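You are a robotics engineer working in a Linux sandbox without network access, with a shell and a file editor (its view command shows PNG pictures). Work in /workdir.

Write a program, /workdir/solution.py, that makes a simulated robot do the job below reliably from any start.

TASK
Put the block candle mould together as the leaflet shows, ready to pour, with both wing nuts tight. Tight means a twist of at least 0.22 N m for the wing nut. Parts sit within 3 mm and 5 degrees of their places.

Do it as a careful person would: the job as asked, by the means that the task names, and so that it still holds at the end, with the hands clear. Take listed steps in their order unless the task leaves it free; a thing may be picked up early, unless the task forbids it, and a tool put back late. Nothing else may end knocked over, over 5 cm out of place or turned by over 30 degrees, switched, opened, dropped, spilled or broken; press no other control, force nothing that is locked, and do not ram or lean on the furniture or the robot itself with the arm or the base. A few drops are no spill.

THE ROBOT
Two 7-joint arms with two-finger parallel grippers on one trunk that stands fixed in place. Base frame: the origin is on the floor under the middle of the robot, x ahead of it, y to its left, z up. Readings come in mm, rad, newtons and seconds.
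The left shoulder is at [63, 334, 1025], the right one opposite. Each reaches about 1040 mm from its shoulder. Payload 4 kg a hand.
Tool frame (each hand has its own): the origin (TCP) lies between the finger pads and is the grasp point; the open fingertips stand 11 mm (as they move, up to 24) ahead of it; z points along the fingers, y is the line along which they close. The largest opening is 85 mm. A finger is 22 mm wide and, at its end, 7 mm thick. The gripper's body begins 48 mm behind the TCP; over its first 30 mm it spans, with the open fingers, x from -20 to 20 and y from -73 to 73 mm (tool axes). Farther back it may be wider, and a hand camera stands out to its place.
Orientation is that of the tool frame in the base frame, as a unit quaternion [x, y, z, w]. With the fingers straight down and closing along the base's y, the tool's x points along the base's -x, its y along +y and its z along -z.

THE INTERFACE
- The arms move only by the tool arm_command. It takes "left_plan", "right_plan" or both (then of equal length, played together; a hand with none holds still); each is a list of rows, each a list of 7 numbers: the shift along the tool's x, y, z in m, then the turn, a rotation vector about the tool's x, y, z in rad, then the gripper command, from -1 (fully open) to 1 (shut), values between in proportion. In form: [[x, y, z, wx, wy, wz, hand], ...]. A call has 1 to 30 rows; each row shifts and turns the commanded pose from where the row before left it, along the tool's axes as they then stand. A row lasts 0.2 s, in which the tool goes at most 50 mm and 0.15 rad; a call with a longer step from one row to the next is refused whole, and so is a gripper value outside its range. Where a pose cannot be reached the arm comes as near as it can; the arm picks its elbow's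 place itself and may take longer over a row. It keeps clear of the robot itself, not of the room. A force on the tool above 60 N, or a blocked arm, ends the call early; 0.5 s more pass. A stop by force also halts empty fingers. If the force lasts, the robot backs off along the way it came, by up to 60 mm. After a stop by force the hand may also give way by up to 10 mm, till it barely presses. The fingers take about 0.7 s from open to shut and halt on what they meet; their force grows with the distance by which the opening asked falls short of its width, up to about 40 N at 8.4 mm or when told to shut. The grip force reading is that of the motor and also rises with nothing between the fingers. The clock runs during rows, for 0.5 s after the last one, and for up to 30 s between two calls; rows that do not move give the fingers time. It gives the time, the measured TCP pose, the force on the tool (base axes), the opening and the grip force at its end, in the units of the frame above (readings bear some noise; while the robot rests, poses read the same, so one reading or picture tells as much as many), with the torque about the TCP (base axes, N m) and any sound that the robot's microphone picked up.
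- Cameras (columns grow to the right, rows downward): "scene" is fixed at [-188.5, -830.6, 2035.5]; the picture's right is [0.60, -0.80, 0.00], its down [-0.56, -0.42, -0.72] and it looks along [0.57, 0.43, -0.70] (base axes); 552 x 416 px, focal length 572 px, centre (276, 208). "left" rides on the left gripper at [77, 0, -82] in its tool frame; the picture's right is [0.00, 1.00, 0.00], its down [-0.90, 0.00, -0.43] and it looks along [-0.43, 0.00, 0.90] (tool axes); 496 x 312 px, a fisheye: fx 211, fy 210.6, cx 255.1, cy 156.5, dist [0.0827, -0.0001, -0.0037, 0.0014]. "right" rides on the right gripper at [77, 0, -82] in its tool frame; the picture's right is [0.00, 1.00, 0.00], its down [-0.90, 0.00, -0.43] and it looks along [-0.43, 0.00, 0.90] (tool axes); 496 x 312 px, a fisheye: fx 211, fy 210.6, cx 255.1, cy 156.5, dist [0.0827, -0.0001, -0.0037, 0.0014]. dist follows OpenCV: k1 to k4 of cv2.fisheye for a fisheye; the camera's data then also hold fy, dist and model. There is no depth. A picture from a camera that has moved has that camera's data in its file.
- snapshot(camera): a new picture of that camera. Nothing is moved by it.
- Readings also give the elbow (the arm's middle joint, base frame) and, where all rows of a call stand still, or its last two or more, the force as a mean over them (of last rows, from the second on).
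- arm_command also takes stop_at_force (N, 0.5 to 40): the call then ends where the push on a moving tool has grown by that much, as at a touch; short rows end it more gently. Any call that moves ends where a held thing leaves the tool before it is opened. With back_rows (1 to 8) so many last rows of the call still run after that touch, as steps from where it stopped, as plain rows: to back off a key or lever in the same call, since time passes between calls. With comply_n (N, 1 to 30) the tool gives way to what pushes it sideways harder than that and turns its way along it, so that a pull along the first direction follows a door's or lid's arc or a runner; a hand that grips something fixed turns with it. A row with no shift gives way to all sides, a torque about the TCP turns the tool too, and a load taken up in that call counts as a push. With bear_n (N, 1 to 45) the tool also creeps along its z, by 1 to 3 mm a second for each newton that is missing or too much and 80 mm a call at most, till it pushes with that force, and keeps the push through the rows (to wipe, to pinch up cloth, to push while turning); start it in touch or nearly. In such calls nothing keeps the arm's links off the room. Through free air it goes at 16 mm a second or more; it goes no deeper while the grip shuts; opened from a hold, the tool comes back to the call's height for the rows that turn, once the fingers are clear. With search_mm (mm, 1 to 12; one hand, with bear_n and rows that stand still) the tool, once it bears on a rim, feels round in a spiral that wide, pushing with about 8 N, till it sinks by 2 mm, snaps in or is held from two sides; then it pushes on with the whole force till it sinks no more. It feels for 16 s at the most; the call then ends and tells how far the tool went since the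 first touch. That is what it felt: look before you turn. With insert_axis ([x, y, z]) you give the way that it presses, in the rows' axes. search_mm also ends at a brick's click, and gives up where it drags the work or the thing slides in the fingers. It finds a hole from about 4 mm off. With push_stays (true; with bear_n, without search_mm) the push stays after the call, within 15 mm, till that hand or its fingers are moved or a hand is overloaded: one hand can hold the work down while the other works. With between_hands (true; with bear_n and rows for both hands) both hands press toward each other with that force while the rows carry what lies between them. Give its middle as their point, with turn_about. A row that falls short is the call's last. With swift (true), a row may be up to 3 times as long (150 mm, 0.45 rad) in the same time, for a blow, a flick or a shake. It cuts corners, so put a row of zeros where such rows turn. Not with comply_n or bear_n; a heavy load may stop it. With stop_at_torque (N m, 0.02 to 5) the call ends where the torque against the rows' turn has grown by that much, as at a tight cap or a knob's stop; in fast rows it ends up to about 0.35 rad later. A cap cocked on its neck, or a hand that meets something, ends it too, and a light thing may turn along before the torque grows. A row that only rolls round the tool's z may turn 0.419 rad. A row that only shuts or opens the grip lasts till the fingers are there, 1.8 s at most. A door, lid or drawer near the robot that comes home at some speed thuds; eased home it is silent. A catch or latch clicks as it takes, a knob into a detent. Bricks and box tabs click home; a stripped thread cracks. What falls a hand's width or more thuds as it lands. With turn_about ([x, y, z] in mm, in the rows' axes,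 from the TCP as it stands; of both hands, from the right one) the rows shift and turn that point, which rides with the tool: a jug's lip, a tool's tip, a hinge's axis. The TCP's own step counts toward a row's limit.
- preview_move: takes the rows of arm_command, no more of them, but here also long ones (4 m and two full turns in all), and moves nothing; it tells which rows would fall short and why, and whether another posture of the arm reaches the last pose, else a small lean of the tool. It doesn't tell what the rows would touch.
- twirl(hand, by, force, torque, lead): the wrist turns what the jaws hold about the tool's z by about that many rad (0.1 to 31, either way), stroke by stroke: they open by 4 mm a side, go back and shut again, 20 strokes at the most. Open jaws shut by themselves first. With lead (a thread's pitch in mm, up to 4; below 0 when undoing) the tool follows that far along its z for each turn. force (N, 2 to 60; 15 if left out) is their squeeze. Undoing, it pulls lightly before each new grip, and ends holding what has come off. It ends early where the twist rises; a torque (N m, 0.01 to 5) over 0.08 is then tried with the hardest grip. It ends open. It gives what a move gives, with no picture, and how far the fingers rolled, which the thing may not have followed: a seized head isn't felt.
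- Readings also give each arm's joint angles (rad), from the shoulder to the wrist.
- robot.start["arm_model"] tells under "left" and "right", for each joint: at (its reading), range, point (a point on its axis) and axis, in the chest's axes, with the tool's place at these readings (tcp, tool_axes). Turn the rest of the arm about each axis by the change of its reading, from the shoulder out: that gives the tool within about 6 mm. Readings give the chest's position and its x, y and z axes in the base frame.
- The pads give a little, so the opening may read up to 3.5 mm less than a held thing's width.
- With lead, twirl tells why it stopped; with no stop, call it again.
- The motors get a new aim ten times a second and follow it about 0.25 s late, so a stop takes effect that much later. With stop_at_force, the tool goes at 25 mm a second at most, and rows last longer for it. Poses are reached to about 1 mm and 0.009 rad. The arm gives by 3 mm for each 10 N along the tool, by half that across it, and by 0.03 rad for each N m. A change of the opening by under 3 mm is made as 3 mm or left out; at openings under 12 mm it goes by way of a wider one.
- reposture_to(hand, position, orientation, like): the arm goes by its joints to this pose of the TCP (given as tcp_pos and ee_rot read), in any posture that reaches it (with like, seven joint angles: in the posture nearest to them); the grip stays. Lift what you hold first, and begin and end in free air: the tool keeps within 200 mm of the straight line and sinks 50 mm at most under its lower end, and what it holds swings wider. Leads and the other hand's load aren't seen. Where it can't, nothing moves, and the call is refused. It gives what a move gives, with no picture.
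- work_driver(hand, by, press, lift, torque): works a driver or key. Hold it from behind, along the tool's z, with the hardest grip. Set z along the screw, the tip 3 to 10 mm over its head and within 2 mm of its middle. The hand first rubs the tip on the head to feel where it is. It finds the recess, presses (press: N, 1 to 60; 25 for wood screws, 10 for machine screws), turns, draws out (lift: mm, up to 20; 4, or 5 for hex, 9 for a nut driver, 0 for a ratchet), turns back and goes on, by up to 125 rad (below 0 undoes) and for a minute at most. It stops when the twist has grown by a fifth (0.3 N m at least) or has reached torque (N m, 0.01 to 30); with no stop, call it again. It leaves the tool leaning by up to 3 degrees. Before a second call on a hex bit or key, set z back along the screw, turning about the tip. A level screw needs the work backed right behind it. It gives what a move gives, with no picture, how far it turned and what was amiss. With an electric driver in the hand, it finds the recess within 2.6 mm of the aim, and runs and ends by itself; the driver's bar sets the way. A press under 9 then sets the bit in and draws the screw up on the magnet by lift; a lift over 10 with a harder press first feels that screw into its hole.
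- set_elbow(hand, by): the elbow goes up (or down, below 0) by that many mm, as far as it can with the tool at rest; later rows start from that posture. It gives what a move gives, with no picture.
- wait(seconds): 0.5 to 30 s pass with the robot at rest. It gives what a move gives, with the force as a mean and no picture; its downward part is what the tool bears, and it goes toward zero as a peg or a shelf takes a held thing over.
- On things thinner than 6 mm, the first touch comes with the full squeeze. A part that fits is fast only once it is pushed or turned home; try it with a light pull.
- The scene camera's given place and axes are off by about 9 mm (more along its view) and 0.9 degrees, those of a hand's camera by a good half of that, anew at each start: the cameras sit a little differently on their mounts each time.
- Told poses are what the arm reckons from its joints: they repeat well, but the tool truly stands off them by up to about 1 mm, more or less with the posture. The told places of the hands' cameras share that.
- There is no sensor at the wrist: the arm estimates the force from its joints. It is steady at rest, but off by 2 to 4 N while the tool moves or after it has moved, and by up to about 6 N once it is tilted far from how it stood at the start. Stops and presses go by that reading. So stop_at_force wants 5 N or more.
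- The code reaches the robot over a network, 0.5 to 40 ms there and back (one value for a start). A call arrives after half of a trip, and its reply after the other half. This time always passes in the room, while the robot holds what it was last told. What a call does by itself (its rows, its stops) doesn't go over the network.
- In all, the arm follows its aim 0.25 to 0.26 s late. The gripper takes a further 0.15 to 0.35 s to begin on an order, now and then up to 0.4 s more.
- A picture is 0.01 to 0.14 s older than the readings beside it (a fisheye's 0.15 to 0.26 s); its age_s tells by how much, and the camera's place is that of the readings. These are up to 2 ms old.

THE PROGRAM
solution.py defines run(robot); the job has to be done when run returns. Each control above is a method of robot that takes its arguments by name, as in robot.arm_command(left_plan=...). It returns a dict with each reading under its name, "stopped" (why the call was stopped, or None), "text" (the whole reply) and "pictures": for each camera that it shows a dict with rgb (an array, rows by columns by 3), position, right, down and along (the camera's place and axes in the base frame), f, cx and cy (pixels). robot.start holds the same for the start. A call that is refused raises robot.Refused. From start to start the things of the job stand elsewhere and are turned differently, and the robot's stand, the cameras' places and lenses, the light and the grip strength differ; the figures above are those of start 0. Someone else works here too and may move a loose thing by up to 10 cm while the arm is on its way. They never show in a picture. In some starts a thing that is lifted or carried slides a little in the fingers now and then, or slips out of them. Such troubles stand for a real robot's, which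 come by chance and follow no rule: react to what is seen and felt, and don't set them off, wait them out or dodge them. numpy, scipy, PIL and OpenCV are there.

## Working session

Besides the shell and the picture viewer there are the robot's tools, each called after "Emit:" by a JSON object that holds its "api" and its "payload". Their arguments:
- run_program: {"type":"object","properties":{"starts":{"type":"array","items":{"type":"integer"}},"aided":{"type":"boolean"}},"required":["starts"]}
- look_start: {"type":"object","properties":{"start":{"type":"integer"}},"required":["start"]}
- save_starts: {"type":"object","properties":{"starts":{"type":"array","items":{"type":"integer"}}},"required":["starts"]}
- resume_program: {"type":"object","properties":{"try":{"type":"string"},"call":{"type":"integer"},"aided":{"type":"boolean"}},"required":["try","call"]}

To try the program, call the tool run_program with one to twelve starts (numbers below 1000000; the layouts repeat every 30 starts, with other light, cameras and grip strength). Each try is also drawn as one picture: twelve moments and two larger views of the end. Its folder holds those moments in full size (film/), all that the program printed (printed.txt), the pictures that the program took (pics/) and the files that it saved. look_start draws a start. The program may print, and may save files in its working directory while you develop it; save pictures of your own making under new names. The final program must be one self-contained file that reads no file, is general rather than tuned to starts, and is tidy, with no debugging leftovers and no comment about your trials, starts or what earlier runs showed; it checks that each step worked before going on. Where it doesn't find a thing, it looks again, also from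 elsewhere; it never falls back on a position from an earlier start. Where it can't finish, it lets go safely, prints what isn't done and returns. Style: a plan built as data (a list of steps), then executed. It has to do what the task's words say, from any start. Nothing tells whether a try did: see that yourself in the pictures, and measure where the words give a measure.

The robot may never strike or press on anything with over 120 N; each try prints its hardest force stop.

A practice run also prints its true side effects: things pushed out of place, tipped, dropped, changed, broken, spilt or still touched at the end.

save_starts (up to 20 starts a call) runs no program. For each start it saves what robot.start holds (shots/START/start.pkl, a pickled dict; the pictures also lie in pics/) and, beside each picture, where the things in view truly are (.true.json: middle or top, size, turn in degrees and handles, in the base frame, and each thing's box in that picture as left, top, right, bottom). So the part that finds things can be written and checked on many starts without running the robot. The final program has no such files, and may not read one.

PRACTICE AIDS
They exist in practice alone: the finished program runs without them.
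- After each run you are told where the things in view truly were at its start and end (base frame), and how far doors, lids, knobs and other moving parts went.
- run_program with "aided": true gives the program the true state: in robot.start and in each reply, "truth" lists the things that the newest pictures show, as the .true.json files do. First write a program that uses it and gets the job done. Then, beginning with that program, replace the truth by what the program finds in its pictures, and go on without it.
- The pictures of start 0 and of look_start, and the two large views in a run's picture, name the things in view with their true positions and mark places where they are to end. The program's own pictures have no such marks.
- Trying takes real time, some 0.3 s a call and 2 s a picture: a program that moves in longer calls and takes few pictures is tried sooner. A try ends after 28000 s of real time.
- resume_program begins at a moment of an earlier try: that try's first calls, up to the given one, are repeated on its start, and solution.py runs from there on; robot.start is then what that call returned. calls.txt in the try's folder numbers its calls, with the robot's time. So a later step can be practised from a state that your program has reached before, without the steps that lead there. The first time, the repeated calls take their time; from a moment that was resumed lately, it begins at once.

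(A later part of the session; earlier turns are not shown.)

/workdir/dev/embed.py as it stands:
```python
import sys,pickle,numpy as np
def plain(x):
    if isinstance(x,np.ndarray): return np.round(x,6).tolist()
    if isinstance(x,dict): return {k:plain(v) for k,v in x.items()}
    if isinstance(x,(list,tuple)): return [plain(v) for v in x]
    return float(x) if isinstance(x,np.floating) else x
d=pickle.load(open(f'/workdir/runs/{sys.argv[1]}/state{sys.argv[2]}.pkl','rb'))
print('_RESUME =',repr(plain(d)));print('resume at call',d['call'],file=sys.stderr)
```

```bash
cd /workdir && ls && cat build.sh && cat src/a_geometry.py src/b_shapes.py
```

```text
__pycache__
build.sh
dev
lg.sh
pics
runs
shots
solution.py
src
start0
view
#!/bin/bash
# ./build.sh [debug [RUN STEP [experiment.py]]]   (env STOP=n: skip steps from n on)
cd /workdir; cat src/[a-y]_*.py > solution.py
[ "$1" = debug ] && cat dev/footer.py >> solution.py
[ -n "$2" ] && python3 dev/embed.py $2 $3 >> solution.py
[ -n "$4" ] && cat $4 >> solution.py
[ -n "$STOP" ] && echo "_STOP = $STOP" >> solution.py
python3 -m py_compile solution.py && wc -l solution.py
"""Put the block candle mould together with the right arm and its hand camera.

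Lengths are in mm, angles in degrees, and poses are 4 x 4 matrices.  Every part is
described by a model of its edges and solids.  The models are fitted to the pictures,
both where the parts stand and while they are held, and they also decide which grip
has room.  PLAN, at the end of the file, lists the steps in the leaflet's order.
"""
from dataclasses import dataclass, field, replace
from itertools import product
from typing import Callable, Optional

import cv2
import numpy as np
from scipy.spatial.transform import Rotation

TABLE = 900.0


class Trouble(Exception):
    """A step can't be finished."""


class Slipped(Trouble):
    """The part is no longer in the fingers."""


class Blocked(Trouble):
    """A move didn't get through."""


# ---------------------------------------------------------------------- geometry

def frame(x=0.0, y=0.0, z=0.0, yaw=0.0):
    return twist([x, y, z, 0, 0, yaw])


def twist(six):
    """Pose from a shift and a rotation vector; also takes a list of these."""
    six = np.asarray(six, float)
    pose = np.zeros(six.shape[:-1] + (4, 4))
    pose[..., :3, :3] = Rotation.from_rotvec(six[..., 3:], degrees=True).as_matrix()
    pose[..., :3, 3] = six[..., :3]
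    pose[..., 3, 3] = 1
    return pose


def difference(start, end):
    """Shift and rotation vector that lead from one pose to another, in the first one's axes."""
    step = np.linalg.inv(start) @ end
    return np.r_[step[:3, 3], Rotation.from_matrix(step[:3, :3]).as_rotvec(degrees=True)]


def apply(pose, points):
    return np.asarray(points, float) @ np.swapaxes(pose[..., :3, :3], -1, -2) + pose[..., None, :3, 3]


def offset(one, other):
    return np.linalg.norm((one - other)[:3, 3])


def raised(pose, height):
    return frame(z=height) @ pose


def heading(pose):
    return np.degrees(np.arctan2(pose[1, 0], pose[0, 0]))


def tilt(pose):
    return np.degrees(np.arccos(np.clip(pose[2, 2], -1, 1)))


def wrapped(angle, period=360):
    return (angle + period / 2) % period - period / 2


def pointing(yaw, lean):
    """Tool with its fingers down, leaning towards the direction yaw, its camera on that side."""
    return frame(yaw=yaw) @ twist([0, 0, 0, 0, -lean, 0]) @ np.diag([1.0, -1.0, -1.0, 1.0])


def box(x0, x1, y0, y1, z0, z1):
    return np.sort(np.array([[x0, y0, z0], [x1, y1, z1]], float), axis=0)


def skin(boxes, spacing):
    """Points on the faces of some boxes."""
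    points = []
    for low, high in boxes:
        axes = [np.linspace(a, b, int(np.ceil((b - a) / spacing)) + 1) for a, b in zip(low, high)]
        grid = np.stack(np.meshgrid(*axes), -1).reshape(-1, 3)
        points.append(grid[((grid == low) | (grid == high)).any(1)])
    return np.vstack(points)


def distance(points, boxes, limit=20):
    """Least distance between any of the points and any of the boxes, up to a limit."""
    points = points[((points > boxes.min((0, 1)) - limit) & (points < boxes.max((0, 1)) + limit)).all(1)]
    outside = np.maximum(boxes[:, :1] - points, points - boxes[:, 1:]).clip(0)
    return np.sqrt((outside ** 2).sum(2).min(initial=limit ** 2))


def screened(points, eye, boxes):
    """Which of the points are hidden from the eye by the boxes."""
    ray = eye - points
    ray[np.abs(ray) < 1e-9] = 1e-9
    a, b = (boxes[:, :1] + 0.15 - points) / ray, (boxes[:, 1:] - 0.15 - points) / ray
    enter, leave = np.minimum(a, b).max(2), np.maximum(a, b).min(2)
    return ((leave > enter.clip(0)) & (enter < 1)).any(0)


# ------------------------------------------------------------------------ shapes
# An edge is a set of rows (x, y, z, and the edge's direction there).  A shape's origin
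# is at its foot, and its x runs along the line of the two rods when it is in place.

ROD = 58.0       # from the middle of the base to each rod
POUR = 13.3      # from the middle of the bridge to the hole for the funnel
ROUND = 1        # the period of a round shape


def line(*corners, spacing=3.0):
    rows = []
    for a, b in zip(np.array(corners[:-1], float), np.array(corners[1:], float)):
        length = np.linalg.norm(b - a)
        count = int(np.clip(round(length / spacing), 1, 24))
        along = 0.06 + 0.88 * (np.arange(count)[:, None] + 0.5) / count
        rows.append(np.hstack([a + (b - a) * along, np.tile((b - a) / length, (count, 1))]))
    return np.vstack(rows)


def oblong(x, y, z, spacing=3.0):
    return line((x, y, z), (-x, y, z), (-x, -y, z), (x, -y, z), (x, y, z), spacing=spacing)


def bracket(x, y, z):
    return line((0, y, z), (x, y, z), (x, -y, z), (0, -y, z))


def circle(x, radius, z):
    angle = np.linspace(0, 2 * np.pi, int(np.clip(3 * radius, 8, 40)), endpoint=False)
    cos, sin, zero = np.cos(angle), np.sin(angle), 0 * angle
    return np.stack([x + radius * cos, radius * sin, z + zero, -sin, cos, zero], 1)


def walls(x, y, wall, z0, z1, x0=None):
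    """The four walls of a ring, or the three of a half that begins at x0."""
    start = -x if x0 is None else x0
    ends = [box(k * x, k * (x - wall), -y, y, z0, z1) for k in ((1, -1) if x0 is None else (1,))]
    return ends + [box(start, x, k * y, k * (y - wall), z0, z1) for k in (1, -1)]


def column(x, radius, z0, z1):
    wide, narrow = 0.92 * radius, 0.39 * radius
    return [box(x - wide, x + wide, -narrow, narrow, z0, z1), box(x - narrow, x + narrow, -wide, wide, z0, z1),
            box(x - 0.7 * radius, x + 0.7 * radius, -0.7 * radius, 0.7 * radius, z0, z1)]


def red(r, g, b):
    return (r - np.maximum(g, b)) / (r + 25)


def blue(r, g, b):
    return (b - r) / (b + 25)


def yellow(r, g, b):
    return (np.minimum(r, g) - b - 0.7 * np.abs(r - g)) / (g + 25)


def purple(r, g, b):
    return (np.minimum(r, b) - g) / (b + 25)


def pale(r, g, b):
    return np.sqrt(np.minimum(np.minimum(r, g), b) / 255)


def dark(r, g, b):
    return 1 - r / 255


@dataclass
class Shape:
    edges: list              # sharp edges
    solids: list             # boxes that fill it
    paint: Callable          # how strongly a pixel has its colour
    inside: list             # points that show this colour from above ...
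    outside: list            # ... and points beside them that don't
    contrast: float          # least difference in paint between the two
    period: float = 180      # it looks the same after this turn
    posts: tuple = ()        # upright cones (x, foot, its radius, top, its radius) that show an outline
    cell: float = 1.5        # step of the search for it

    def __post_init__(self):
        self.edges, self.inside, self.outside = (np.vstack(rows) for rows in (self.edges, self.inside, self.outside))
        self.solids = np.array(self.solids)

    def outline(self, eye):
        """The sharp edges, and the sides of the posts as they are seen from the eye."""
        rows = [self.edges]
        for x, foot, lower, top, upper in self.posts:
            touch = (lower + (upper - lower) * (eye[2] - foot) / (top - foot)) / np.hypot(eye[1], eye[0] - x)
            for sign in (1, -1) * int(abs(touch) < 1):
                angle = np.arctan2(eye[1], eye[0] - x) + sign * np.arccos(touch)
                ends = [(x + r * np.cos(angle), r * np.sin(angle), z) for z, r in ((foot, lower), (top, upper))]
                rows.append(line(*ends, spacing=4))
        return np.vstack(rows)

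    def joined(self, other, pose, landmark):
        """This shape with another fixed on it; a landmark is the colour pattern by which both are found."""
        corners = apply(pose, [list(product(*solid.T)) for solid in other.solids])
        edges = np.hstack([apply(pose, other.edges[:, :3]), other.edges[:, 3:] @ pose[:3, :3].T])
        both = replace(self, edges=[self.edges, edges],
                       solids=[*self.solids, *np.stack([corners.min(1), corners.max(1)], 1)])
        if landmark:
            both.paint, both.contrast = other.paint, other.contrast / 2
            both.inside, both.outside = apply(pose, other.inside[:, :3]), apply(pose, other.outside[:, :3])
        return both


def base_shape():
    rods = (-ROD, ROD)
    return Shape(
        edges=[oblong(85, 55, 15.5, 7), oblong(18.2, 13.2, 32), oblong(19.7, 14.7, 29.6), oblong(19.7, 14.7, 16),
               oblong(4.75, 4.75, 32), *(circle(x, 6, 110) for x in rods)],
        solids=[box(-85, 85, -55, 55, 0, 15.5), box(-19.7, 19.7, -14.7, 14.7, 0, 29.6),
                box(-18.2, 18.2, -13.2, 13.2, 0, 32),
                *(b for x in rods for b in column(x, 6, 0, 110) + column(x, 3, 110, 133))],
        posts=[p for x in rods for p in ((x, 16, 6, 110, 6), (x, 110, 3, 132, 3))],
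        paint=pale, contrast=0.15,
        inside=[oblong(16, 11, 32, 6), *(circle(x, 1.5, 132) for x in rods)],
        outside=[oblong(25, 20, 32, 8), *(circle(x, 9, 132)[::3] for x in rods)])


def seal_shape():
    return Shape(edges=[oblong(32, 27, z) for z in (0, 11.6)] + [oblong(20.5, 15.5, z) for z in (0, 4)],
                 solids=walls(32, 27, 2.8, 0, 11.6) + walls(32, 27, 11.5, 0, 4), paint=red, contrast=0.15,
                 inside=[oblong(29, 24, 8, 6), oblong(24, 19, 8, 8)], outside=[oblong(37, 32, 8, 7), oblong(15, 10, 8, 6)])


def half_shape():
    edges, solids, foot = [bracket(20.2, 15.2, 0), bracket(20.2, 15.2, 90)], [], 0
    for x, y, top in ((28.5, 23.5, 27.2), (26, 21, 61), (23, 18, 89.5)):
        edges += [bracket(x, y, foot), bracket(x, y, top)]
        edges += [line((a, k * b, foot), (a, k * b, top), spacing=6)
                  for a, b in ((x, y), (0, y), (0, 15.2)) for k in (1, -1)]
        solids += walls(x, y, y - 15.2, 0, top, x0=0)
        foot = top + 0.9
    return Shape(edges, solids, paint=pale, contrast=0.1, period=360, cell=1.0,
                 inside=[bracket(21.6, 16.6, 90)], outside=[bracket(17.6, 12.6, 90), bracket(25.6, 20.6, 90)[::2]])


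def band_shape(x, y, paint):
    return Shape(edges=[oblong(x - k, y - k, z) for k in (0, 4) for z in (0, 14)], solids=walls(x, y, 4, 0, 14),
                 paint=paint, contrast=0.12, inside=[oblong(x - 2, y - 2, 13, 5)],
                 outside=[oblong(x + 6, y + 6, 13, 8), oblong(x - 11, y - 11, 13, 8)])


def bridge_shape():
    return Shape(
        edges=[oblong(72, 12, 10, 4), oblong(72, 12, 0, 6), circle(-ROD, 3.6, 10), circle(ROD, 3.6, 10),
               circle(0, 1.85, 10), circle(POUR, 4.5, 10)],
        solids=[box(-72, 72, -12, 12, 0, 10)], paint=dark, contrast=0.15, period=360,
        inside=[oblong(68, 8, 10, 8)], outside=[oblong(78, 18, 10, 8)])


def nut_shape():
    wing = ((5.5, 10), (13, 21), (16, 21), (18, 18), (17.5, 13), (7, 3))
    return Shape(
        edges=[circle(0, 6.8, 10), circle(0, 3, 10), circle(0, 7, 0),
               *(line(*((k * x, y, z) for x, z in wing)) for k in (1, -1) for y in (1.5, -1.5))],
        solids=column(0, 7, 0, 10) + [box(k * a, k * b, -1.5, 1.5, z0, z1) for k in (1, -1)
                                      for a, b, z0, z1 in ((7, 10, 6, 12), (10, 13, 9, 16.5), (13, 16.5, 12.5, 20.5))],
        posts=[(0, 0, 7, 10, 7)], paint=yellow, contrast=0.04, cell=1.0,
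        inside=[circle(0, 5.5, 9), *(line((k * 8, 0, 10), (k * 17, 0, 18), spacing=1.5) for k in (1, -1))],
        outside=[circle(0, 12, 9)[np.abs(circle(0, 12, 9)[:, 1]) > 6]])


def pin_shape():
    return Shape(edges=[circle(0, 5.3, 112.5), circle(0, 5.5, 97), circle(0, 1.3, 0.5)],
                 solids=column(0, 5.5, 97, 112.5) + column(0, 1.4, 0.5, 97), posts=[(0, 97, 5.5, 112, 5.5), (0, 0, 1.5, 97, 1.5)],
                 paint=yellow, contrast=0.08, period=ROUND, cell=1.0,
                 inside=[circle(0, 3.5, 110), circle(0, 3.5, 102)], outside=[circle(0, 12, 106)])


def funnel_shape():
    return Shape(edges=[circle(0, 22, 67), circle(0, 22, 57), circle(0, 6, 15), circle(0, 4, 0)],
                 solids=column(0, 22, 57, 67) + column(0, 13, 46, 57) + column(0, 4, 0, 46), 
                 posts=[(0, 0, 4, 35, 4), (0, 35, 4, 57, 22), (0, 57, 22, 67, 22)],
                 paint=purple, contrast=0.1, period=ROUND,
                 inside=[circle(0, 19, 66), circle(0, 10, 66)], outside=[circle(0, 26, 66)])


def leaflet_shape():
    def across(x, z):
        return x, 0.51 * z, z
    return Shape(edges=[line(across(-210, 130), across(-210, 2), across(210, 2), across(210, 130), spacing=10)],
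                 solids=[box(-210, 210, 0.51 * z + 5, 190, z, z + 10) for z in range(0, 270, 10)],
                 paint=pale, contrast=0.1, period=360, cell=3.0,
                 inside=[line(across(-204, 60), across(-204, 8), across(204, 8), across(204, 60), spacing=25)],
                 outside=[line((-220, 30, 60), (-220, -10, 8), (220, -10, 8), (220, 30, 60), spacing=25)])
```

```bash
cd /workdir && cat src/c_vision.py
```

```text
# ------------------------------------------------------------------------ vision

CAMERA = frame(77, 0, -82) @ twist([0, 0, 0, 0, -25.5, 0]) @ frame(yaw=90)
CAMERA_PLAY = (6, 6, 6, 0.6, 0.6, 0.6)
ARM_PLAY = 0.35
UPRIGHT = (10, 10, 0, 0, 0, 10)
NUDGES = twist([(x, y, 0, 0, 0, turn) for x, y, turn in product(range(-3, 4), range(-3, 4), range(-6, 7, 2))])
CONFIRMED = 0.42     # least share of a part's edges that must show where its model has them


def fingertip(opening):
    """How far the fingertips stand ahead of the TCP."""
    return np.sqrt(57.5 ** 2 - (opening / 2 - 5.7) ** 2) - 33


def finger_boxes(opening):
    half, tip = opening / 2, fingertip(opening)
    rows = ((11, half, half + 7, tip - 38, tip), (11, half + 7, half + 13.5, tip - 44, tip - 6),
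            (19.5, half + 1, half + 33, tip - 50, tip - 44), (19.5, half - 5, half + 33, tip - 57, tip - 50),
            (19.5, 0.55 * half + 3, half + 38, -58, tip - 57), (19.5, 0, 22, -58, -49), (19.5, 0, 71, -92, -58))
    return np.array([box(-x, x, k * y0, k * y1, z0, z1) for x, y0, y1, z0, z1 in rows for k in (1, -1)])


@dataclass(eq=False)
class Part:
    name: str
    shape: Shape
    grips: tuple = ()
    levels: tuple = (0,)                   # heights over the table at which it may stand
    pose: Optional[np.ndarray] = None      # in the base frame; in the tool frame while it is held
    held: bool = False
    lift: float = 5                        # how far it must go straight up when it is taken
    soft: bool = False

    def __post_init__(self):
        self.free_shape = self.shape

    def gripped(self, grip):
        """Its shape in a grip: a soft part shrinks along the line on which the fingers close."""
        if not self.soft:
            return self.shape
        axis = int(grip.yaws[0] == 0)
        scale = np.ones(6)
        scale[axis] = grip.width / np.ptp(self.shape.solids[..., axis])
        return replace(self.shape, edges=self.shape.edges * scale, solids=self.shape.solids * scale[:3])


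class View:
    """A picture of the hand camera, with the tool's pose and opening when it was taken."""

    def __init__(self, picture, tool, opening):
        self.lens = {key: picture[key] for key in ("f", "fy", "cx", "cy", "dist")}
        self.image = np.asarray(picture["rgb"], np.float32)
        self.tool, self.fingers = tool, finger_boxes(opening)
        smooth = cv2.GaussianBlur(self.image, (0, 0), 0.7)
        across, down = (cv2.Sobel(smooth, -1, k, 1 - k, scale=1 / 8) for k in (1, 0))
        self.slopes = np.dstack([(across * across).sum(2), 2 * (across * down).sum(2), (down * down).sum(2)])

    def project(self, points):
        """Pixels of points that are given in the camera's frame."""
        lens, radius = self.lens, np.hypot(points[..., 0], points[..., 1]) + 1e-9
        angle = np.arctan2(radius, points[..., 2]).clip(0, 1.5)
        bent = angle * np.polyval([*lens["dist"][::-1], 1], angle * angle) / radius
        return np.stack([lens["cx"] + lens["f"] * bent * points[..., 0],
                         lens["cy"] + lens["fy"] * bent * points[..., 1]], -1)

    def covers(self, pixels):
        middle = np.array([self.lens["cx"], self.lens["cy"]])
        return ((pixels > 3) & (pixels < np.array(self.image.shape[1::-1]) - 4)).all(-1) & (
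            np.linalg.norm(pixels - middle, axis=-1) < 1.05 * self.lens["f"])

    def normals(self, points, directions):
        along = self.project(points + 0.1 * directions) - self.project(points)
        length = np.linalg.norm(along, axis=-1, keepdims=True) + 1e-12
        return along[..., ::-1] * (-1, 1) / length, length[..., 0] * 10

    def nearest_edges(self, pixels, normals, span):
        """Offset along each normal to the likeliest edge within span pixels, and its strength."""
        steps = np.arange(-span - 1, span + 1.01, 0.25)
        probes = pixels[:, None] + steps[:, None] * normals[:, None]
        profile = sum(sample(self.image, probes + k * normals[:, None, ::-1] * (-1, 1), cv2.INTER_CUBIC)
                      for k in (-1, 0, 1)) / 3
        slope, steps = np.linalg.norm(profile[:, 4:] - profile[:, :-4], axis=2), steps[3:-3]
        before, here, after = slope[:, :-2], slope[:, 1:-1], slope[:, 2:]
        merit = np.sqrt(here) * (here >= before) * (here >= after) * np.exp(-(steps / span) ** 2)
        best = np.arange(len(pixels)), merit.argmax(1)
        bend = np.minimum(before[best] - 2 * here[best] + after[best], -1e-6)
        offset = steps[best[1]] + np.clip(0.125 * (before[best] - after[best]) / bend, -0.2, 0.2)
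        return offset, here[best] * (merit[best] > 0)


def sample(image, pixels, mode=cv2.INTER_LINEAR):
    return cv2.remap(image, pixels.astype(np.float32), None, mode, borderMode=cv2.BORDER_REPLICATE)


class Vision:
    """Finds parts in views, and learns how the camera truly sits on the hand."""

    def __init__(self, parts):
        self.parts, self.mount = parts, CAMERA

    def standing(self, but=None):
        return [part for part in self.parts if part is not but and part.pose is not None and not part.held]

    def room(self, points, but=None):
        """Least distance from some points to the parts that stand about."""
        return min((distance(apply(np.linalg.inv(part.pose), points), part.shape.solids)
                    for part in self.standing(but)), default=np.inf)

    def from_camera(self, view, part, pose):
        return np.linalg.inv(self.mount if part.held else view.tool @ self.mount) @ pose

    def pixels(self, view, part, pose, points):
        return view.project(apply(self.from_camera(view, part, pose), points[:, :3]))

    def in_sight(self, view, part, pose, points):
        """Which of a part's points are hidden by neither the fingers nor any part."""
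        seen = self.from_camera(view, part, pose)
        points = apply(seen, points[:, :3])
        clear = view.covers(view.project(points))
        screens = [(np.linalg.inv(self.mount), view.fingers), (seen, part.shape.solids)]
        screens += [(self.from_camera(view, other, other.pose), other.shape.solids)
                    for other in self.parts if other is not part and other.pose is not None]
        for place, solids in screens:
            back = np.linalg.inv(place)
            clear[clear] = ~screened(apply(back, points[clear]), back[:3, 3], solids)
        return clear

    def visible_edges(self, view, part, pose):
        """Points on the edges that show in a view, with the edges' normals in the picture."""
        seen = self.from_camera(view, part, pose)
        edges = part.shape.outline(np.linalg.inv(seen)[:3, 3])
        normals, stretch = view.normals(apply(seen, edges[:, :3]), edges[:, 3:] @ seen[:3, :3].T)
        keep = self.in_sight(view, part, pose, edges) & (stretch > 0.15)
        return edges[keep, :3], normals[keep]

    def painted(self, view, part):
        """How strongly each pixel has the part's colour.  Brass is told from other yellow things by their places."""
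        colour = part.shape.paint(*view.image.transpose(2, 0, 1)).clip(0)
        for other in self.standing(part):
            if other.shape.paint is part.shape.paint is yellow:
                rim = np.vstack([other.shape.outside[:, :3] - (0, 0, depth) for depth in (0, 14)])
                cv2.fillConvexPoly(colour, cv2.convexHull(np.int32(self.pixels(view, other, other.pose, rim))), 0)
        return colour

    def plan_map(self, part, views, grid, height):
        """The part's colour as the views show it on a level plane; a view counts most where it looks straight down."""
        points = np.dstack([grid, np.full(grid.shape[:2], height)])
        total, weights = 0, 0
        for view in views:
            camera = view.tool @ self.mount
            seen = apply(np.linalg.inv(camera), points)
            pixels = view.project(seen)
            weight = view.covers(pixels) * ((camera[2, 3] - height) / np.linalg.norm(seen, axis=2)) ** 4
            total, weights = total + weight * sample(self.painted(view, part), pixels), weights + weight
        return np.float32(total / np.where(weights > 0.01, weights, np.nan))

    def guesses(self, part, views, area, level, count=6):
        """Free upright poses within an area (x0, x1, y0, y1) at which the part's colour pattern shows best."""
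        shape, cell = part.shape, part.shape.cell
        marks = np.vstack([shape.inside, shape.outside])[:, :3]
        signs = np.r_[[1 / len(shape.inside)] * len(shape.inside), [-1 / len(shape.outside)] * len(shape.outside)]
        radius = np.hypot(*marks.T[:2]).max()
        rim, apart = int(radius / cell) + 2, int(max(5, radius / cell / 6))
        rows, columns = int((area[1] - area[0]) / cell), int((area[3] - area[2]) / cell)
        grid = (np.dstack(np.mgrid[-rim:rows + rim, -rim:columns + rim]) * cell + (area[0], area[2]))
        heights = np.round(marks[:, 2] / 4) * 4
        maps = {z: self.plan_map(part, views, grid, TABLE + level + z) for z in set(heights)}
        best, best_yaw = np.full((rows, columns), -1, np.float32), np.zeros((rows, columns))
        for yaw in np.arange(0, shape.period, min(8, np.degrees(1.5 * cell / radius))):
            score = np.zeros_like(best)
            shifts = np.round(apply(frame(yaw=yaw), marks)[:, :2] / cell).astype(int) + rim
            for (i, j), z, sign in zip(shifts, heights, signs):
                score = cv2.scaleAdd(maps[z][i:i + rows, j:j + columns], sign, score)
            best_yaw[score > best] = yaw
            best = np.fmax(best, score)
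        found = []
        while len(found) < count and best.max() > 0.7 * shape.contrast:
            i, j = np.unravel_index(best.argmax(), best.shape)
            pose = frame(area[0] + i * cell, area[2] + j * cell, TABLE + level, best_yaw[i, j])
            best[max(i - apart, 0):i + apart + 1, max(j - apart, 0):j + apart + 1] = -1
            if self.room(apply(pose, shape.solids.mean(1)), but=part) > 0:
                found.append(pose)
        return found

    def sweep(self, part, views, pose, poses):
        """Of some poses near one, that which puts the part's edges on those in the pictures."""
        total = np.zeros(len(poses))
        for view in views:
            points, normals = self.visible_edges(view, part, pose)
            if len(points):
                slopes = sample(view.slopes, self.pixels(view, part, poses, points))
                x, y = normals.T
                strength = np.sqrt((slopes * np.stack([x * x, x * y, y * y], 1)).sum(2).clip(0))
                total += (strength / (strength + 12)).sum(1)
        return poses[total.argmax()] if total.any() else pose

    def fit(self, part, views, pose, play, spans=(2.5, 1.5, 1.5), prior=None, pivot=np.eye(4), calibrate=False):
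        """Least-squares fit of the part's edges.  play tells how far the part may be expected to
        have shifted and turned from the prior, at the pivot.  To calibrate, the camera's mount is fitted too."""
        prior = pose if prior is None else prior
        spread = np.r_[play, np.multiply(CAMERA_PLAY, calibrate), [ARM_PLAY * (len(views) > 1)] * 3 * len(views)]
        stiffness = 1 / np.maximum(spread, 1e-4) ** 2
        for span in spans:
            rows = [self.misfits(part, view, pose, span, pivot, k, len(views)) for k, view in enumerate(views)]
            slopes, errors, trust = (np.concatenate(column) for column in zip(*rows))
            drift = np.r_[difference(prior @ pivot, pose @ pivot), difference(CAMERA, self.mount) * calibrate,
                          np.zeros(3 * len(views))]
            step = np.zeros(len(spread))
            for _ in range(8):
                weight = 4 * trust / (1 + ((errors - slopes @ step) / (0.25 * span)) ** 2)
                step = np.linalg.solve(slopes.T @ (weight[:, None] * slopes) + np.diag(stiffness),
                                       slopes.T @ (weight * errors) - stiffness * drift)
            pose = pose @ pivot @ twist(step[:6]) @ np.linalg.inv(pivot)
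            if calibrate:
                self.mount = self.mount @ twist(step[6:12])
        return pose

    def misfits(self, part, view, pose, span, pivot=np.eye(4), index=0, count=1):
        """For each edge point: how its pixel moves with the unknowns, how far off it is, and its weight."""
        points, normals = self.visible_edges(view, part, pose)
        slopes = np.zeros((len(points), 12 + 3 * count))
        if not len(points):
            return slopes, np.zeros(0), np.zeros(0)
        seen = self.from_camera(view, part, pose)
        placed = apply(seen, points)
        pixels = view.project(placed)
        errors, strength = view.nearest_edges(pixels, normals, span)
        pull = np.stack([((view.project(placed + 0.01 * e) - pixels) * normals).sum(1) * 100 for e in np.eye(3)], 1)
        own, lever = pull @ (seen @ pivot)[:3, :3], apply(np.linalg.inv(pivot), points)
        slopes[:, :12] = np.hstack([own, np.radians(np.cross(lever, own)), -pull, np.radians(np.cross(pull, placed))])
        slopes[:, 12 + 3 * index:15 + 3 * index] = pull
        return slopes, errors, np.clip((strength - 4) / 20, 0, 1)

    def hits(self, part, views, pose):
        """For each visible edge point, how well the pictures confirm it."""
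        rows = [self.misfits(part, view, pose, 1.5) for view in views]
        return np.concatenate([(np.abs(errors) < 0.8) * np.minimum(2 * trust, 1) for _, errors, trust in rows])

    def match(self, part, views, pose):
        """Share of the part's visible edges that the pictures confirm; 0 if too few are visible."""
        hits = self.hits(part, views, pose)
        return hits.mean() if len(hits) >= 12 else 0.0

    def colour(self, part, views, pose):
        """Mean paint on the part less that beside it, as a multiple of the least that is expected."""
        means = []
        for marks in (part.shape.inside, part.shape.outside):
            values = []
            for view in views:
                pixels = self.pixels(view, part, pose, marks)
                values.extend(sample(self.painted(view, part), pixels[None])[0][view.covers(pixels)])
            means.append(np.mean(values) if values else 0.0)
        return (means[0] - means[1]) / part.shape.contrast

    def refined(self, part, views, pose):
        """An upright pose made exact in the two views that are nearest to it, and how sure it is (0 if not at all)."""
        views = sorted(views, key=lambda view: np.hypot(*(view.tool @ self.mount - pose)[:2, 3]))[:2]
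        pose = self.fit(part, views, self.sweep(part, views, pose, pose @ NUDGES), UPRIGHT)
        match, colour = self.match(part, views, pose), self.colour(part, views, pose)
        return pose, match * colour * (match > CONFIRMED and colour > 0.7)

    def find(self, part, views, area):
        """Set the pose of a part that stands upright within an area, and tell whether it was found."""
        poses = [pose for level in part.levels for pose in self.guesses(part, views, area, level)]
        poses += [] if part.pose is None else [part.pose]
        pose, merit = max((self.refined(part, views, pose) for pose in poses), key=lambda pair: pair[1],
                          default=(None, 0))
        if merit and part.shape.period == 360:
            part.pose = max(pose, pose @ frame(yaw=180), key=lambda either: self.match(part, views, either))
        elif merit:
            turn = heading(pose) - (-90 if part.pose is None else heading(part.pose))
            part.pose = pose @ frame(yaw=wrapped(turn, part.shape.period) - turn)
        return merit > 0
```

```bash
cd /workdir && cat src/d_arm.py src/e_grips.py
```

```text
# --------------------------------------------------------------------------- arm

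OPEN = 85.0
SHOULDER = np.array([60.0, -330.0, 1025.0])
WRIST = 309.5        # from the wrist to the TCP
REACH = 724.0        # from the shoulder to the wrist, a little short of a straight arm
SWING = 115.0        # how far the camera's side may be turned from facing away from the shoulder
CRUISE = 155.0       # height over the table at which the hand and its load pass over the parts
ELBOW_UP = [0, 0.5, 0, 1, 0, 1.6, 0]
HAND = skin([box(-57, -33, -23, 23, -123, -82), box(36, 75, -15, 15, -127, -101), box(61, 104, -25, 25, -119, -80),
             box(-38, 38, -38, 38, -131, -100), box(-48, 73, -48, 48, -220, -128)], 9)


def hand_points(opening):
    fingers = finger_boxes(opening)
    return np.vstack([skin(fingers[:4], 4), skin(fingers[4:], 8), HAND])


def bearing(pose):
    """Direction from the shoulder to a pose."""
    return np.degrees(np.arctan2(*(pose[:3, 3] - SHOULDER)[1::-1]))


def tool_yaw(tool):
    return np.degrees(np.arctan2(tool[0, 1], -tool[1, 1]))


def within_reach(tool):
    """The pose, drawn level towards the shoulder as far as the arm's length demands."""
    x, y, z = (tool @ (0, 0, -WRIST, 1))[:3] - SHOULDER
    excess = max(0, 1 - np.sqrt(max(REACH ** 2 - z ** 2, 0)) / np.hypot(x, y))
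    return frame(-excess * x, -excess * y) @ tool


def reachable(tool):
    return np.allclose(within_reach(tool), tool) and abs(wrapped(tool_yaw(tool) - bearing(tool))) <= SWING


def ascent(tool, points, cruise=CRUISE):
    """Poses that take the tool up until some points of its own are all at the cruising height."""
    rise = max(TABLE + cruise - apply(tool, points)[:, 2].min(), 0)
    return [tool] + [within_reach(raised(tool, height)) for height in np.linspace(0, rise, int(rise / 12) + 2)[1:]]


def crossing(start, end):
    """Poses from one to another that never turn the camera's side to the robot."""
    turn = tool_yaw(end) - tool_yaw(start)
    rest = difference(frame(yaw=turn) @ start, end)[3:]
    poses = []
    for share in np.linspace(0, 1, int(max(offset(start, end) / 40, abs(turn) / 8)) + 2)[1:]:
        pose = frame(yaw=share * turn) @ start @ twist([0, 0, 0, *share * rest])
        pose[:3, 3] = start[:3, 3] + share * (end - start)[:3, 3]
        poses.append(within_reach(pose))
    return poses


class Arm:
    """One arm: its latest readings, and its moves."""

    def __init__(self, robot, side):
        self.robot, self.side, self.opening, self.loaded = robot, side, OPEN, False
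        self.read(robot.start)

    def read(self, reply):
        self.tool = frame(*reply[f"{self.side}_tcp_pos"])
        self.tool[:3, :3] = Rotation.from_quat(reply[f"{self.side}_ee_rot"]).as_matrix()
        self.width, self.torque = reply[f"{self.side}_grip_width"], reply[f"{self.side}_ft_torque"][2]

    def play(self, steps, **limits):
        """Run steps of the tool; tell whether one of the given limits ended them."""
        rows = [[*np.divide(step[:3], 1000).tolist(), *np.radians(step[3:]).tolist(), float(1 - 2 * self.opening / OPEN)]
                for step in steps]
        for first in range(0, len(rows), 30):
            reply = self.robot.arm_command(**{f"{self.side}_plan": rows[first:first + 30]}, **limits)
            self.read(reply)
            if reply["stopped"]:
                if "left the tool" in reply["stopped"]:
                    raise Slipped("the part slipped out of the fingers")
                if not limits:
                    raise Blocked(reply["stopped"])
                return True
        return False

    def move(self, *poses, stride=35, turn=8, **limits):
        """Go through some poses, by at most stride mm and turn degrees a row."""
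        steps = []
        for start, end in zip((self.tool, *poses), poses):
            whole = difference(start, end)
            count = int(max(np.linalg.norm(whole[:3]) / stride, np.linalg.norm(whole[3:]) / turn)) + 1
            marks = start @ twist(np.linspace(0, 1, count + 1)[:, None] * whole)
            steps += [difference(a, b) for a, b in zip(marks, marks[1:])]
        try:
            return self.play(steps, **limits)
        except Slipped:
            if self.loaded:
                raise
        # The fingers have only left something that they pressed on.
        nearest = np.argmin([offset(self.tool, pose) for pose in poses])
        return self.move(*poses[nearest:], stride=stride, turn=turn, **limits)

    def settle(self, goal, tolerance=0.3):
        """Go to a pose nearby, and take out what the arm falls short of it."""
        self.move(goal, stride=10)
        for _ in range(5):
            error = difference(self.tool, goal)
            if np.hypot(*(goal - self.tool)[:2, 3]) < tolerance and np.linalg.norm(error[3:]) < tolerance:
                break
            if offset(self.tool, goal) > 5:
                raise Blocked("the arm can't reach the part's place")
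            self.play([0.7 * error, np.zeros(6)])

    def grip(self, opening):
        opening = float(np.clip(opening, 0, OPEN))
        if opening != self.opening:
            self.opening = opening
            self.play([np.zeros(6)])

    def rest(self):
        self.read(self.robot.wait(seconds=0.5))

    def reposture(self, goal):
        """Go by the joints to a pose in free air, with the elbow high."""
        self.read(self.robot.reposture_to(hand=self.side, position=goal[:3, 3].tolist(), like=ELBOW_UP,
                                          orientation=Rotation.from_matrix(goal[:3, :3]).as_quat().tolist()))

    def unfold(self, x, y):
        self.move(raised(self.tool, max(TABLE + 300 - self.tool[2, 3], 0)))
        self.reposture(frame(x, y, TABLE + 300) @ pointing(0, 0))

    def look(self):
        self.rest()
        return View(self.robot.snapshot(camera=self.side)["pictures"][self.side], self.tool, self.width)


# ------------------------------------------------------------------------- grips

@dataclass(frozen=True)
class Grip:
    """Two faces of a part on which the fingers can close."""
    width: float             # between the faces, when they are gripped
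    low: float               # how low the fingertips go ...
    top: float               # ... and where the faces end, over the part's foot
    leans: tuple             # how far the hand may lean, the best first
    yaws: tuple = (0,)       # where it may lean to; the fingers close across that
    at: tuple = (0, 0)       # the middle between the faces
    spare: float = 14        # how much wider the fingers open to take the part ...
    slack: float = 5         # ... and to let it go
    squeeze: float = 11      # how much narrower they are told to shut

    def tool(self, yaw, lean):
        """The tool's pose in the part's frame that centres the pads on the faces."""
        depth, slope = self.top - self.low, np.tan(np.radians(lean)) + 1e-9
        back = (min(22 * np.cos(np.radians(lean)), depth / slope) - depth * slope) / 2
        return frame(*self.at, self.low, yaw) @ frame(-back) @ pointing(0, lean) @ frame(11, 0, -fingertip(self.width))


@dataclass(frozen=True)
class Seat:
    """Where a part belongs on the mould."""
    places: tuple            # poses on the base; it may take any that is free
    lead: float              # how high over its place it first meets anything
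    period: float = 180      # the turn after which it sits just as well
    aside: float = 0         # it comes down this far out along its x, clear of its twin
    short: float = 0         # it is let go this far over its place ...
    snug: float = 4          # ... or up to this much higher, if it sticks ...
    finish: Optional[Callable] = None      # ... and this takes it the rest of the way
    feel: float = 1.0        # spacing of the spots at which to feel for the way in
    landmark: bool = False   # its colour marks the mould from then on


@dataclass
class Hold:
    """A way to take a part and put it somewhere."""
    part: Part
    grip: Grip
    turn: float              # under which of its symmetries the part is taken
    tool: np.ndarray         # in the frame of the part so turned
    place: Optional[np.ndarray] = None     # in the frame of the mould's base
    cost: float = 0


def turns(period):
    return np.arange(0, 360, max(period, 30))


def cramp(vision, hold, pose, spare, lift):
    """How short of room the hand is on its way down to a hold on the part at some pose, and up again."""
    part, tool = hold.part, pose @ hold.tool
    if not (reachable(tool) and reachable(raised(tool, lift))):
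        return np.inf
    hand = hand_points(hold.grip.width + spare)
    load = apply(np.linalg.inv(hold.tool), skin(part.shape.solids, 8)) if lift else hand[:1]
    elsewhere = part if offset(pose, part.pose) > 1 else None
    room = np.inf
    for step in ascent(tool, np.vstack([hand, load])):
        room = min(room, vision.room(apply(step, hand), but=elsewhere))
        if np.hypot(*(step - tool)[:2, 3]) > 0.5:
            room = min(room, vision.room(apply(step, load), but=part) - 3)
        if room < 2:
            return np.inf
    return 1.5 * max(0, 7 - room)


def awkwardness(tool):
    return abs(wrapped(tool_yaw(tool) - bearing(tool))) / 45


def holds(part):
    """All the ways to take a part where it stands."""
    for rank, grip in enumerate(part.grips):
        for turn, yaw, (order, lean) in product(turns(part.shape.period), grip.yaws, enumerate(grip.leans)):
            hold = Hold(part, grip, turn, grip.tool(yaw, lean), cost=4 * rank + order + (yaw % 30 > 0) * 3)
            tool = part.pose @ frame(yaw=turn) @ hold.tool
            if reachable(tool):
                yield replace(hold, cost=hold.cost + awkwardness(tool))


def best_hold(vision, parts, base, places, lead, short=0):
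    """The easiest way, with room at both ends, to take one of the parts to one of the places; None if there is none."""
    options = [replace(hold, place=place, cost=hold.cost + awkwardness(base @ place @ hold.tool))
               for part in parts for hold in holds(part) for place in places]
    best = None
    for hold in sorted(options, key=lambda option: option.cost):
        if best and hold.cost >= best.cost:
            break
        hold.cost += cramp(vision, hold, raised(base @ hold.place, short), hold.grip.slack, lead - short + 5)
        if hold.cost < np.inf:
            hold.cost += cramp(vision, hold, hold.part.pose @ frame(yaw=hold.turn), hold.grip.spare, hold.part.lift)
        if hold.cost < (best.cost if best else np.inf):
            best = hold
    return best


def ring_grips(x, y, height, **options):
    leans = (40, 35, 45, 30, 50, 25, 20, 10, 0)
    return Grip(x, 1.5, height, leans, (90,), (0, -7), **options), Grip(y, 1.5, height, leans, **options)


def kit():
    """The parts, in the order in which they are looked for."""
    leans = (25, 30, 35, 40, 20, 45, 10, 0)
    pinches = [Grip(2.8, 79, 90, leans, (yaw, yaw + 180), at, spare=12, slack=10)
               for yaw, at in ((90, (21.6, 0)), (0, (10, 16.6)), (0, (10, -16.6)))]
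    rods = [Grip(12, low, low + 14, (45, 50, 40, 55), tuple(range(0, 360, 15)), (x, 0), spare=10, slack=10)
            for low in (36, 58) for x in (-ROD, ROD)]
    hub = Grip(14, 1.5, 10, (35, 30, 40, 25, 45, 20, 10, 0), (0, -12, 12), slack=8)
    return [
        Part("base", base_shape(), rods, lift=0),
        Part("leaflet", leaflet_shape()),
        Part("seal", seal_shape(), ring_grips(54.5, 45, 11.6, spare=21, slack=13, squeeze=0), soft=True),
        Part("wide band", band_shape(30.8, 25.8, blue), ring_grips(61.6, 51.6, 14)),
        Part("narrow band", band_shape(27.8, 22.8, yellow), ring_grips(55.6, 45.6, 14)),
        *(Part("half", half_shape(), pinches) for _ in range(2)),
        Part("bridge", bridge_shape(), [Grip(24, 3, 10, (0, 10, 20), (0, 180), slack=8)], (16,), lift=20),
        Part("funnel", funnel_shape(), [Grip(44.5, 54, 67, (20, 25, 30, 10, 35))], (30,), lift=20),
        Part("pin", pin_shape(), [Grip(11, 100, 112.5, (25, 30, 20, 35))], (12,), lift=38),
        *(Part("nut", nut_shape(), [hub], (8,), lift=20) for _ in range(2)),
    ]
```

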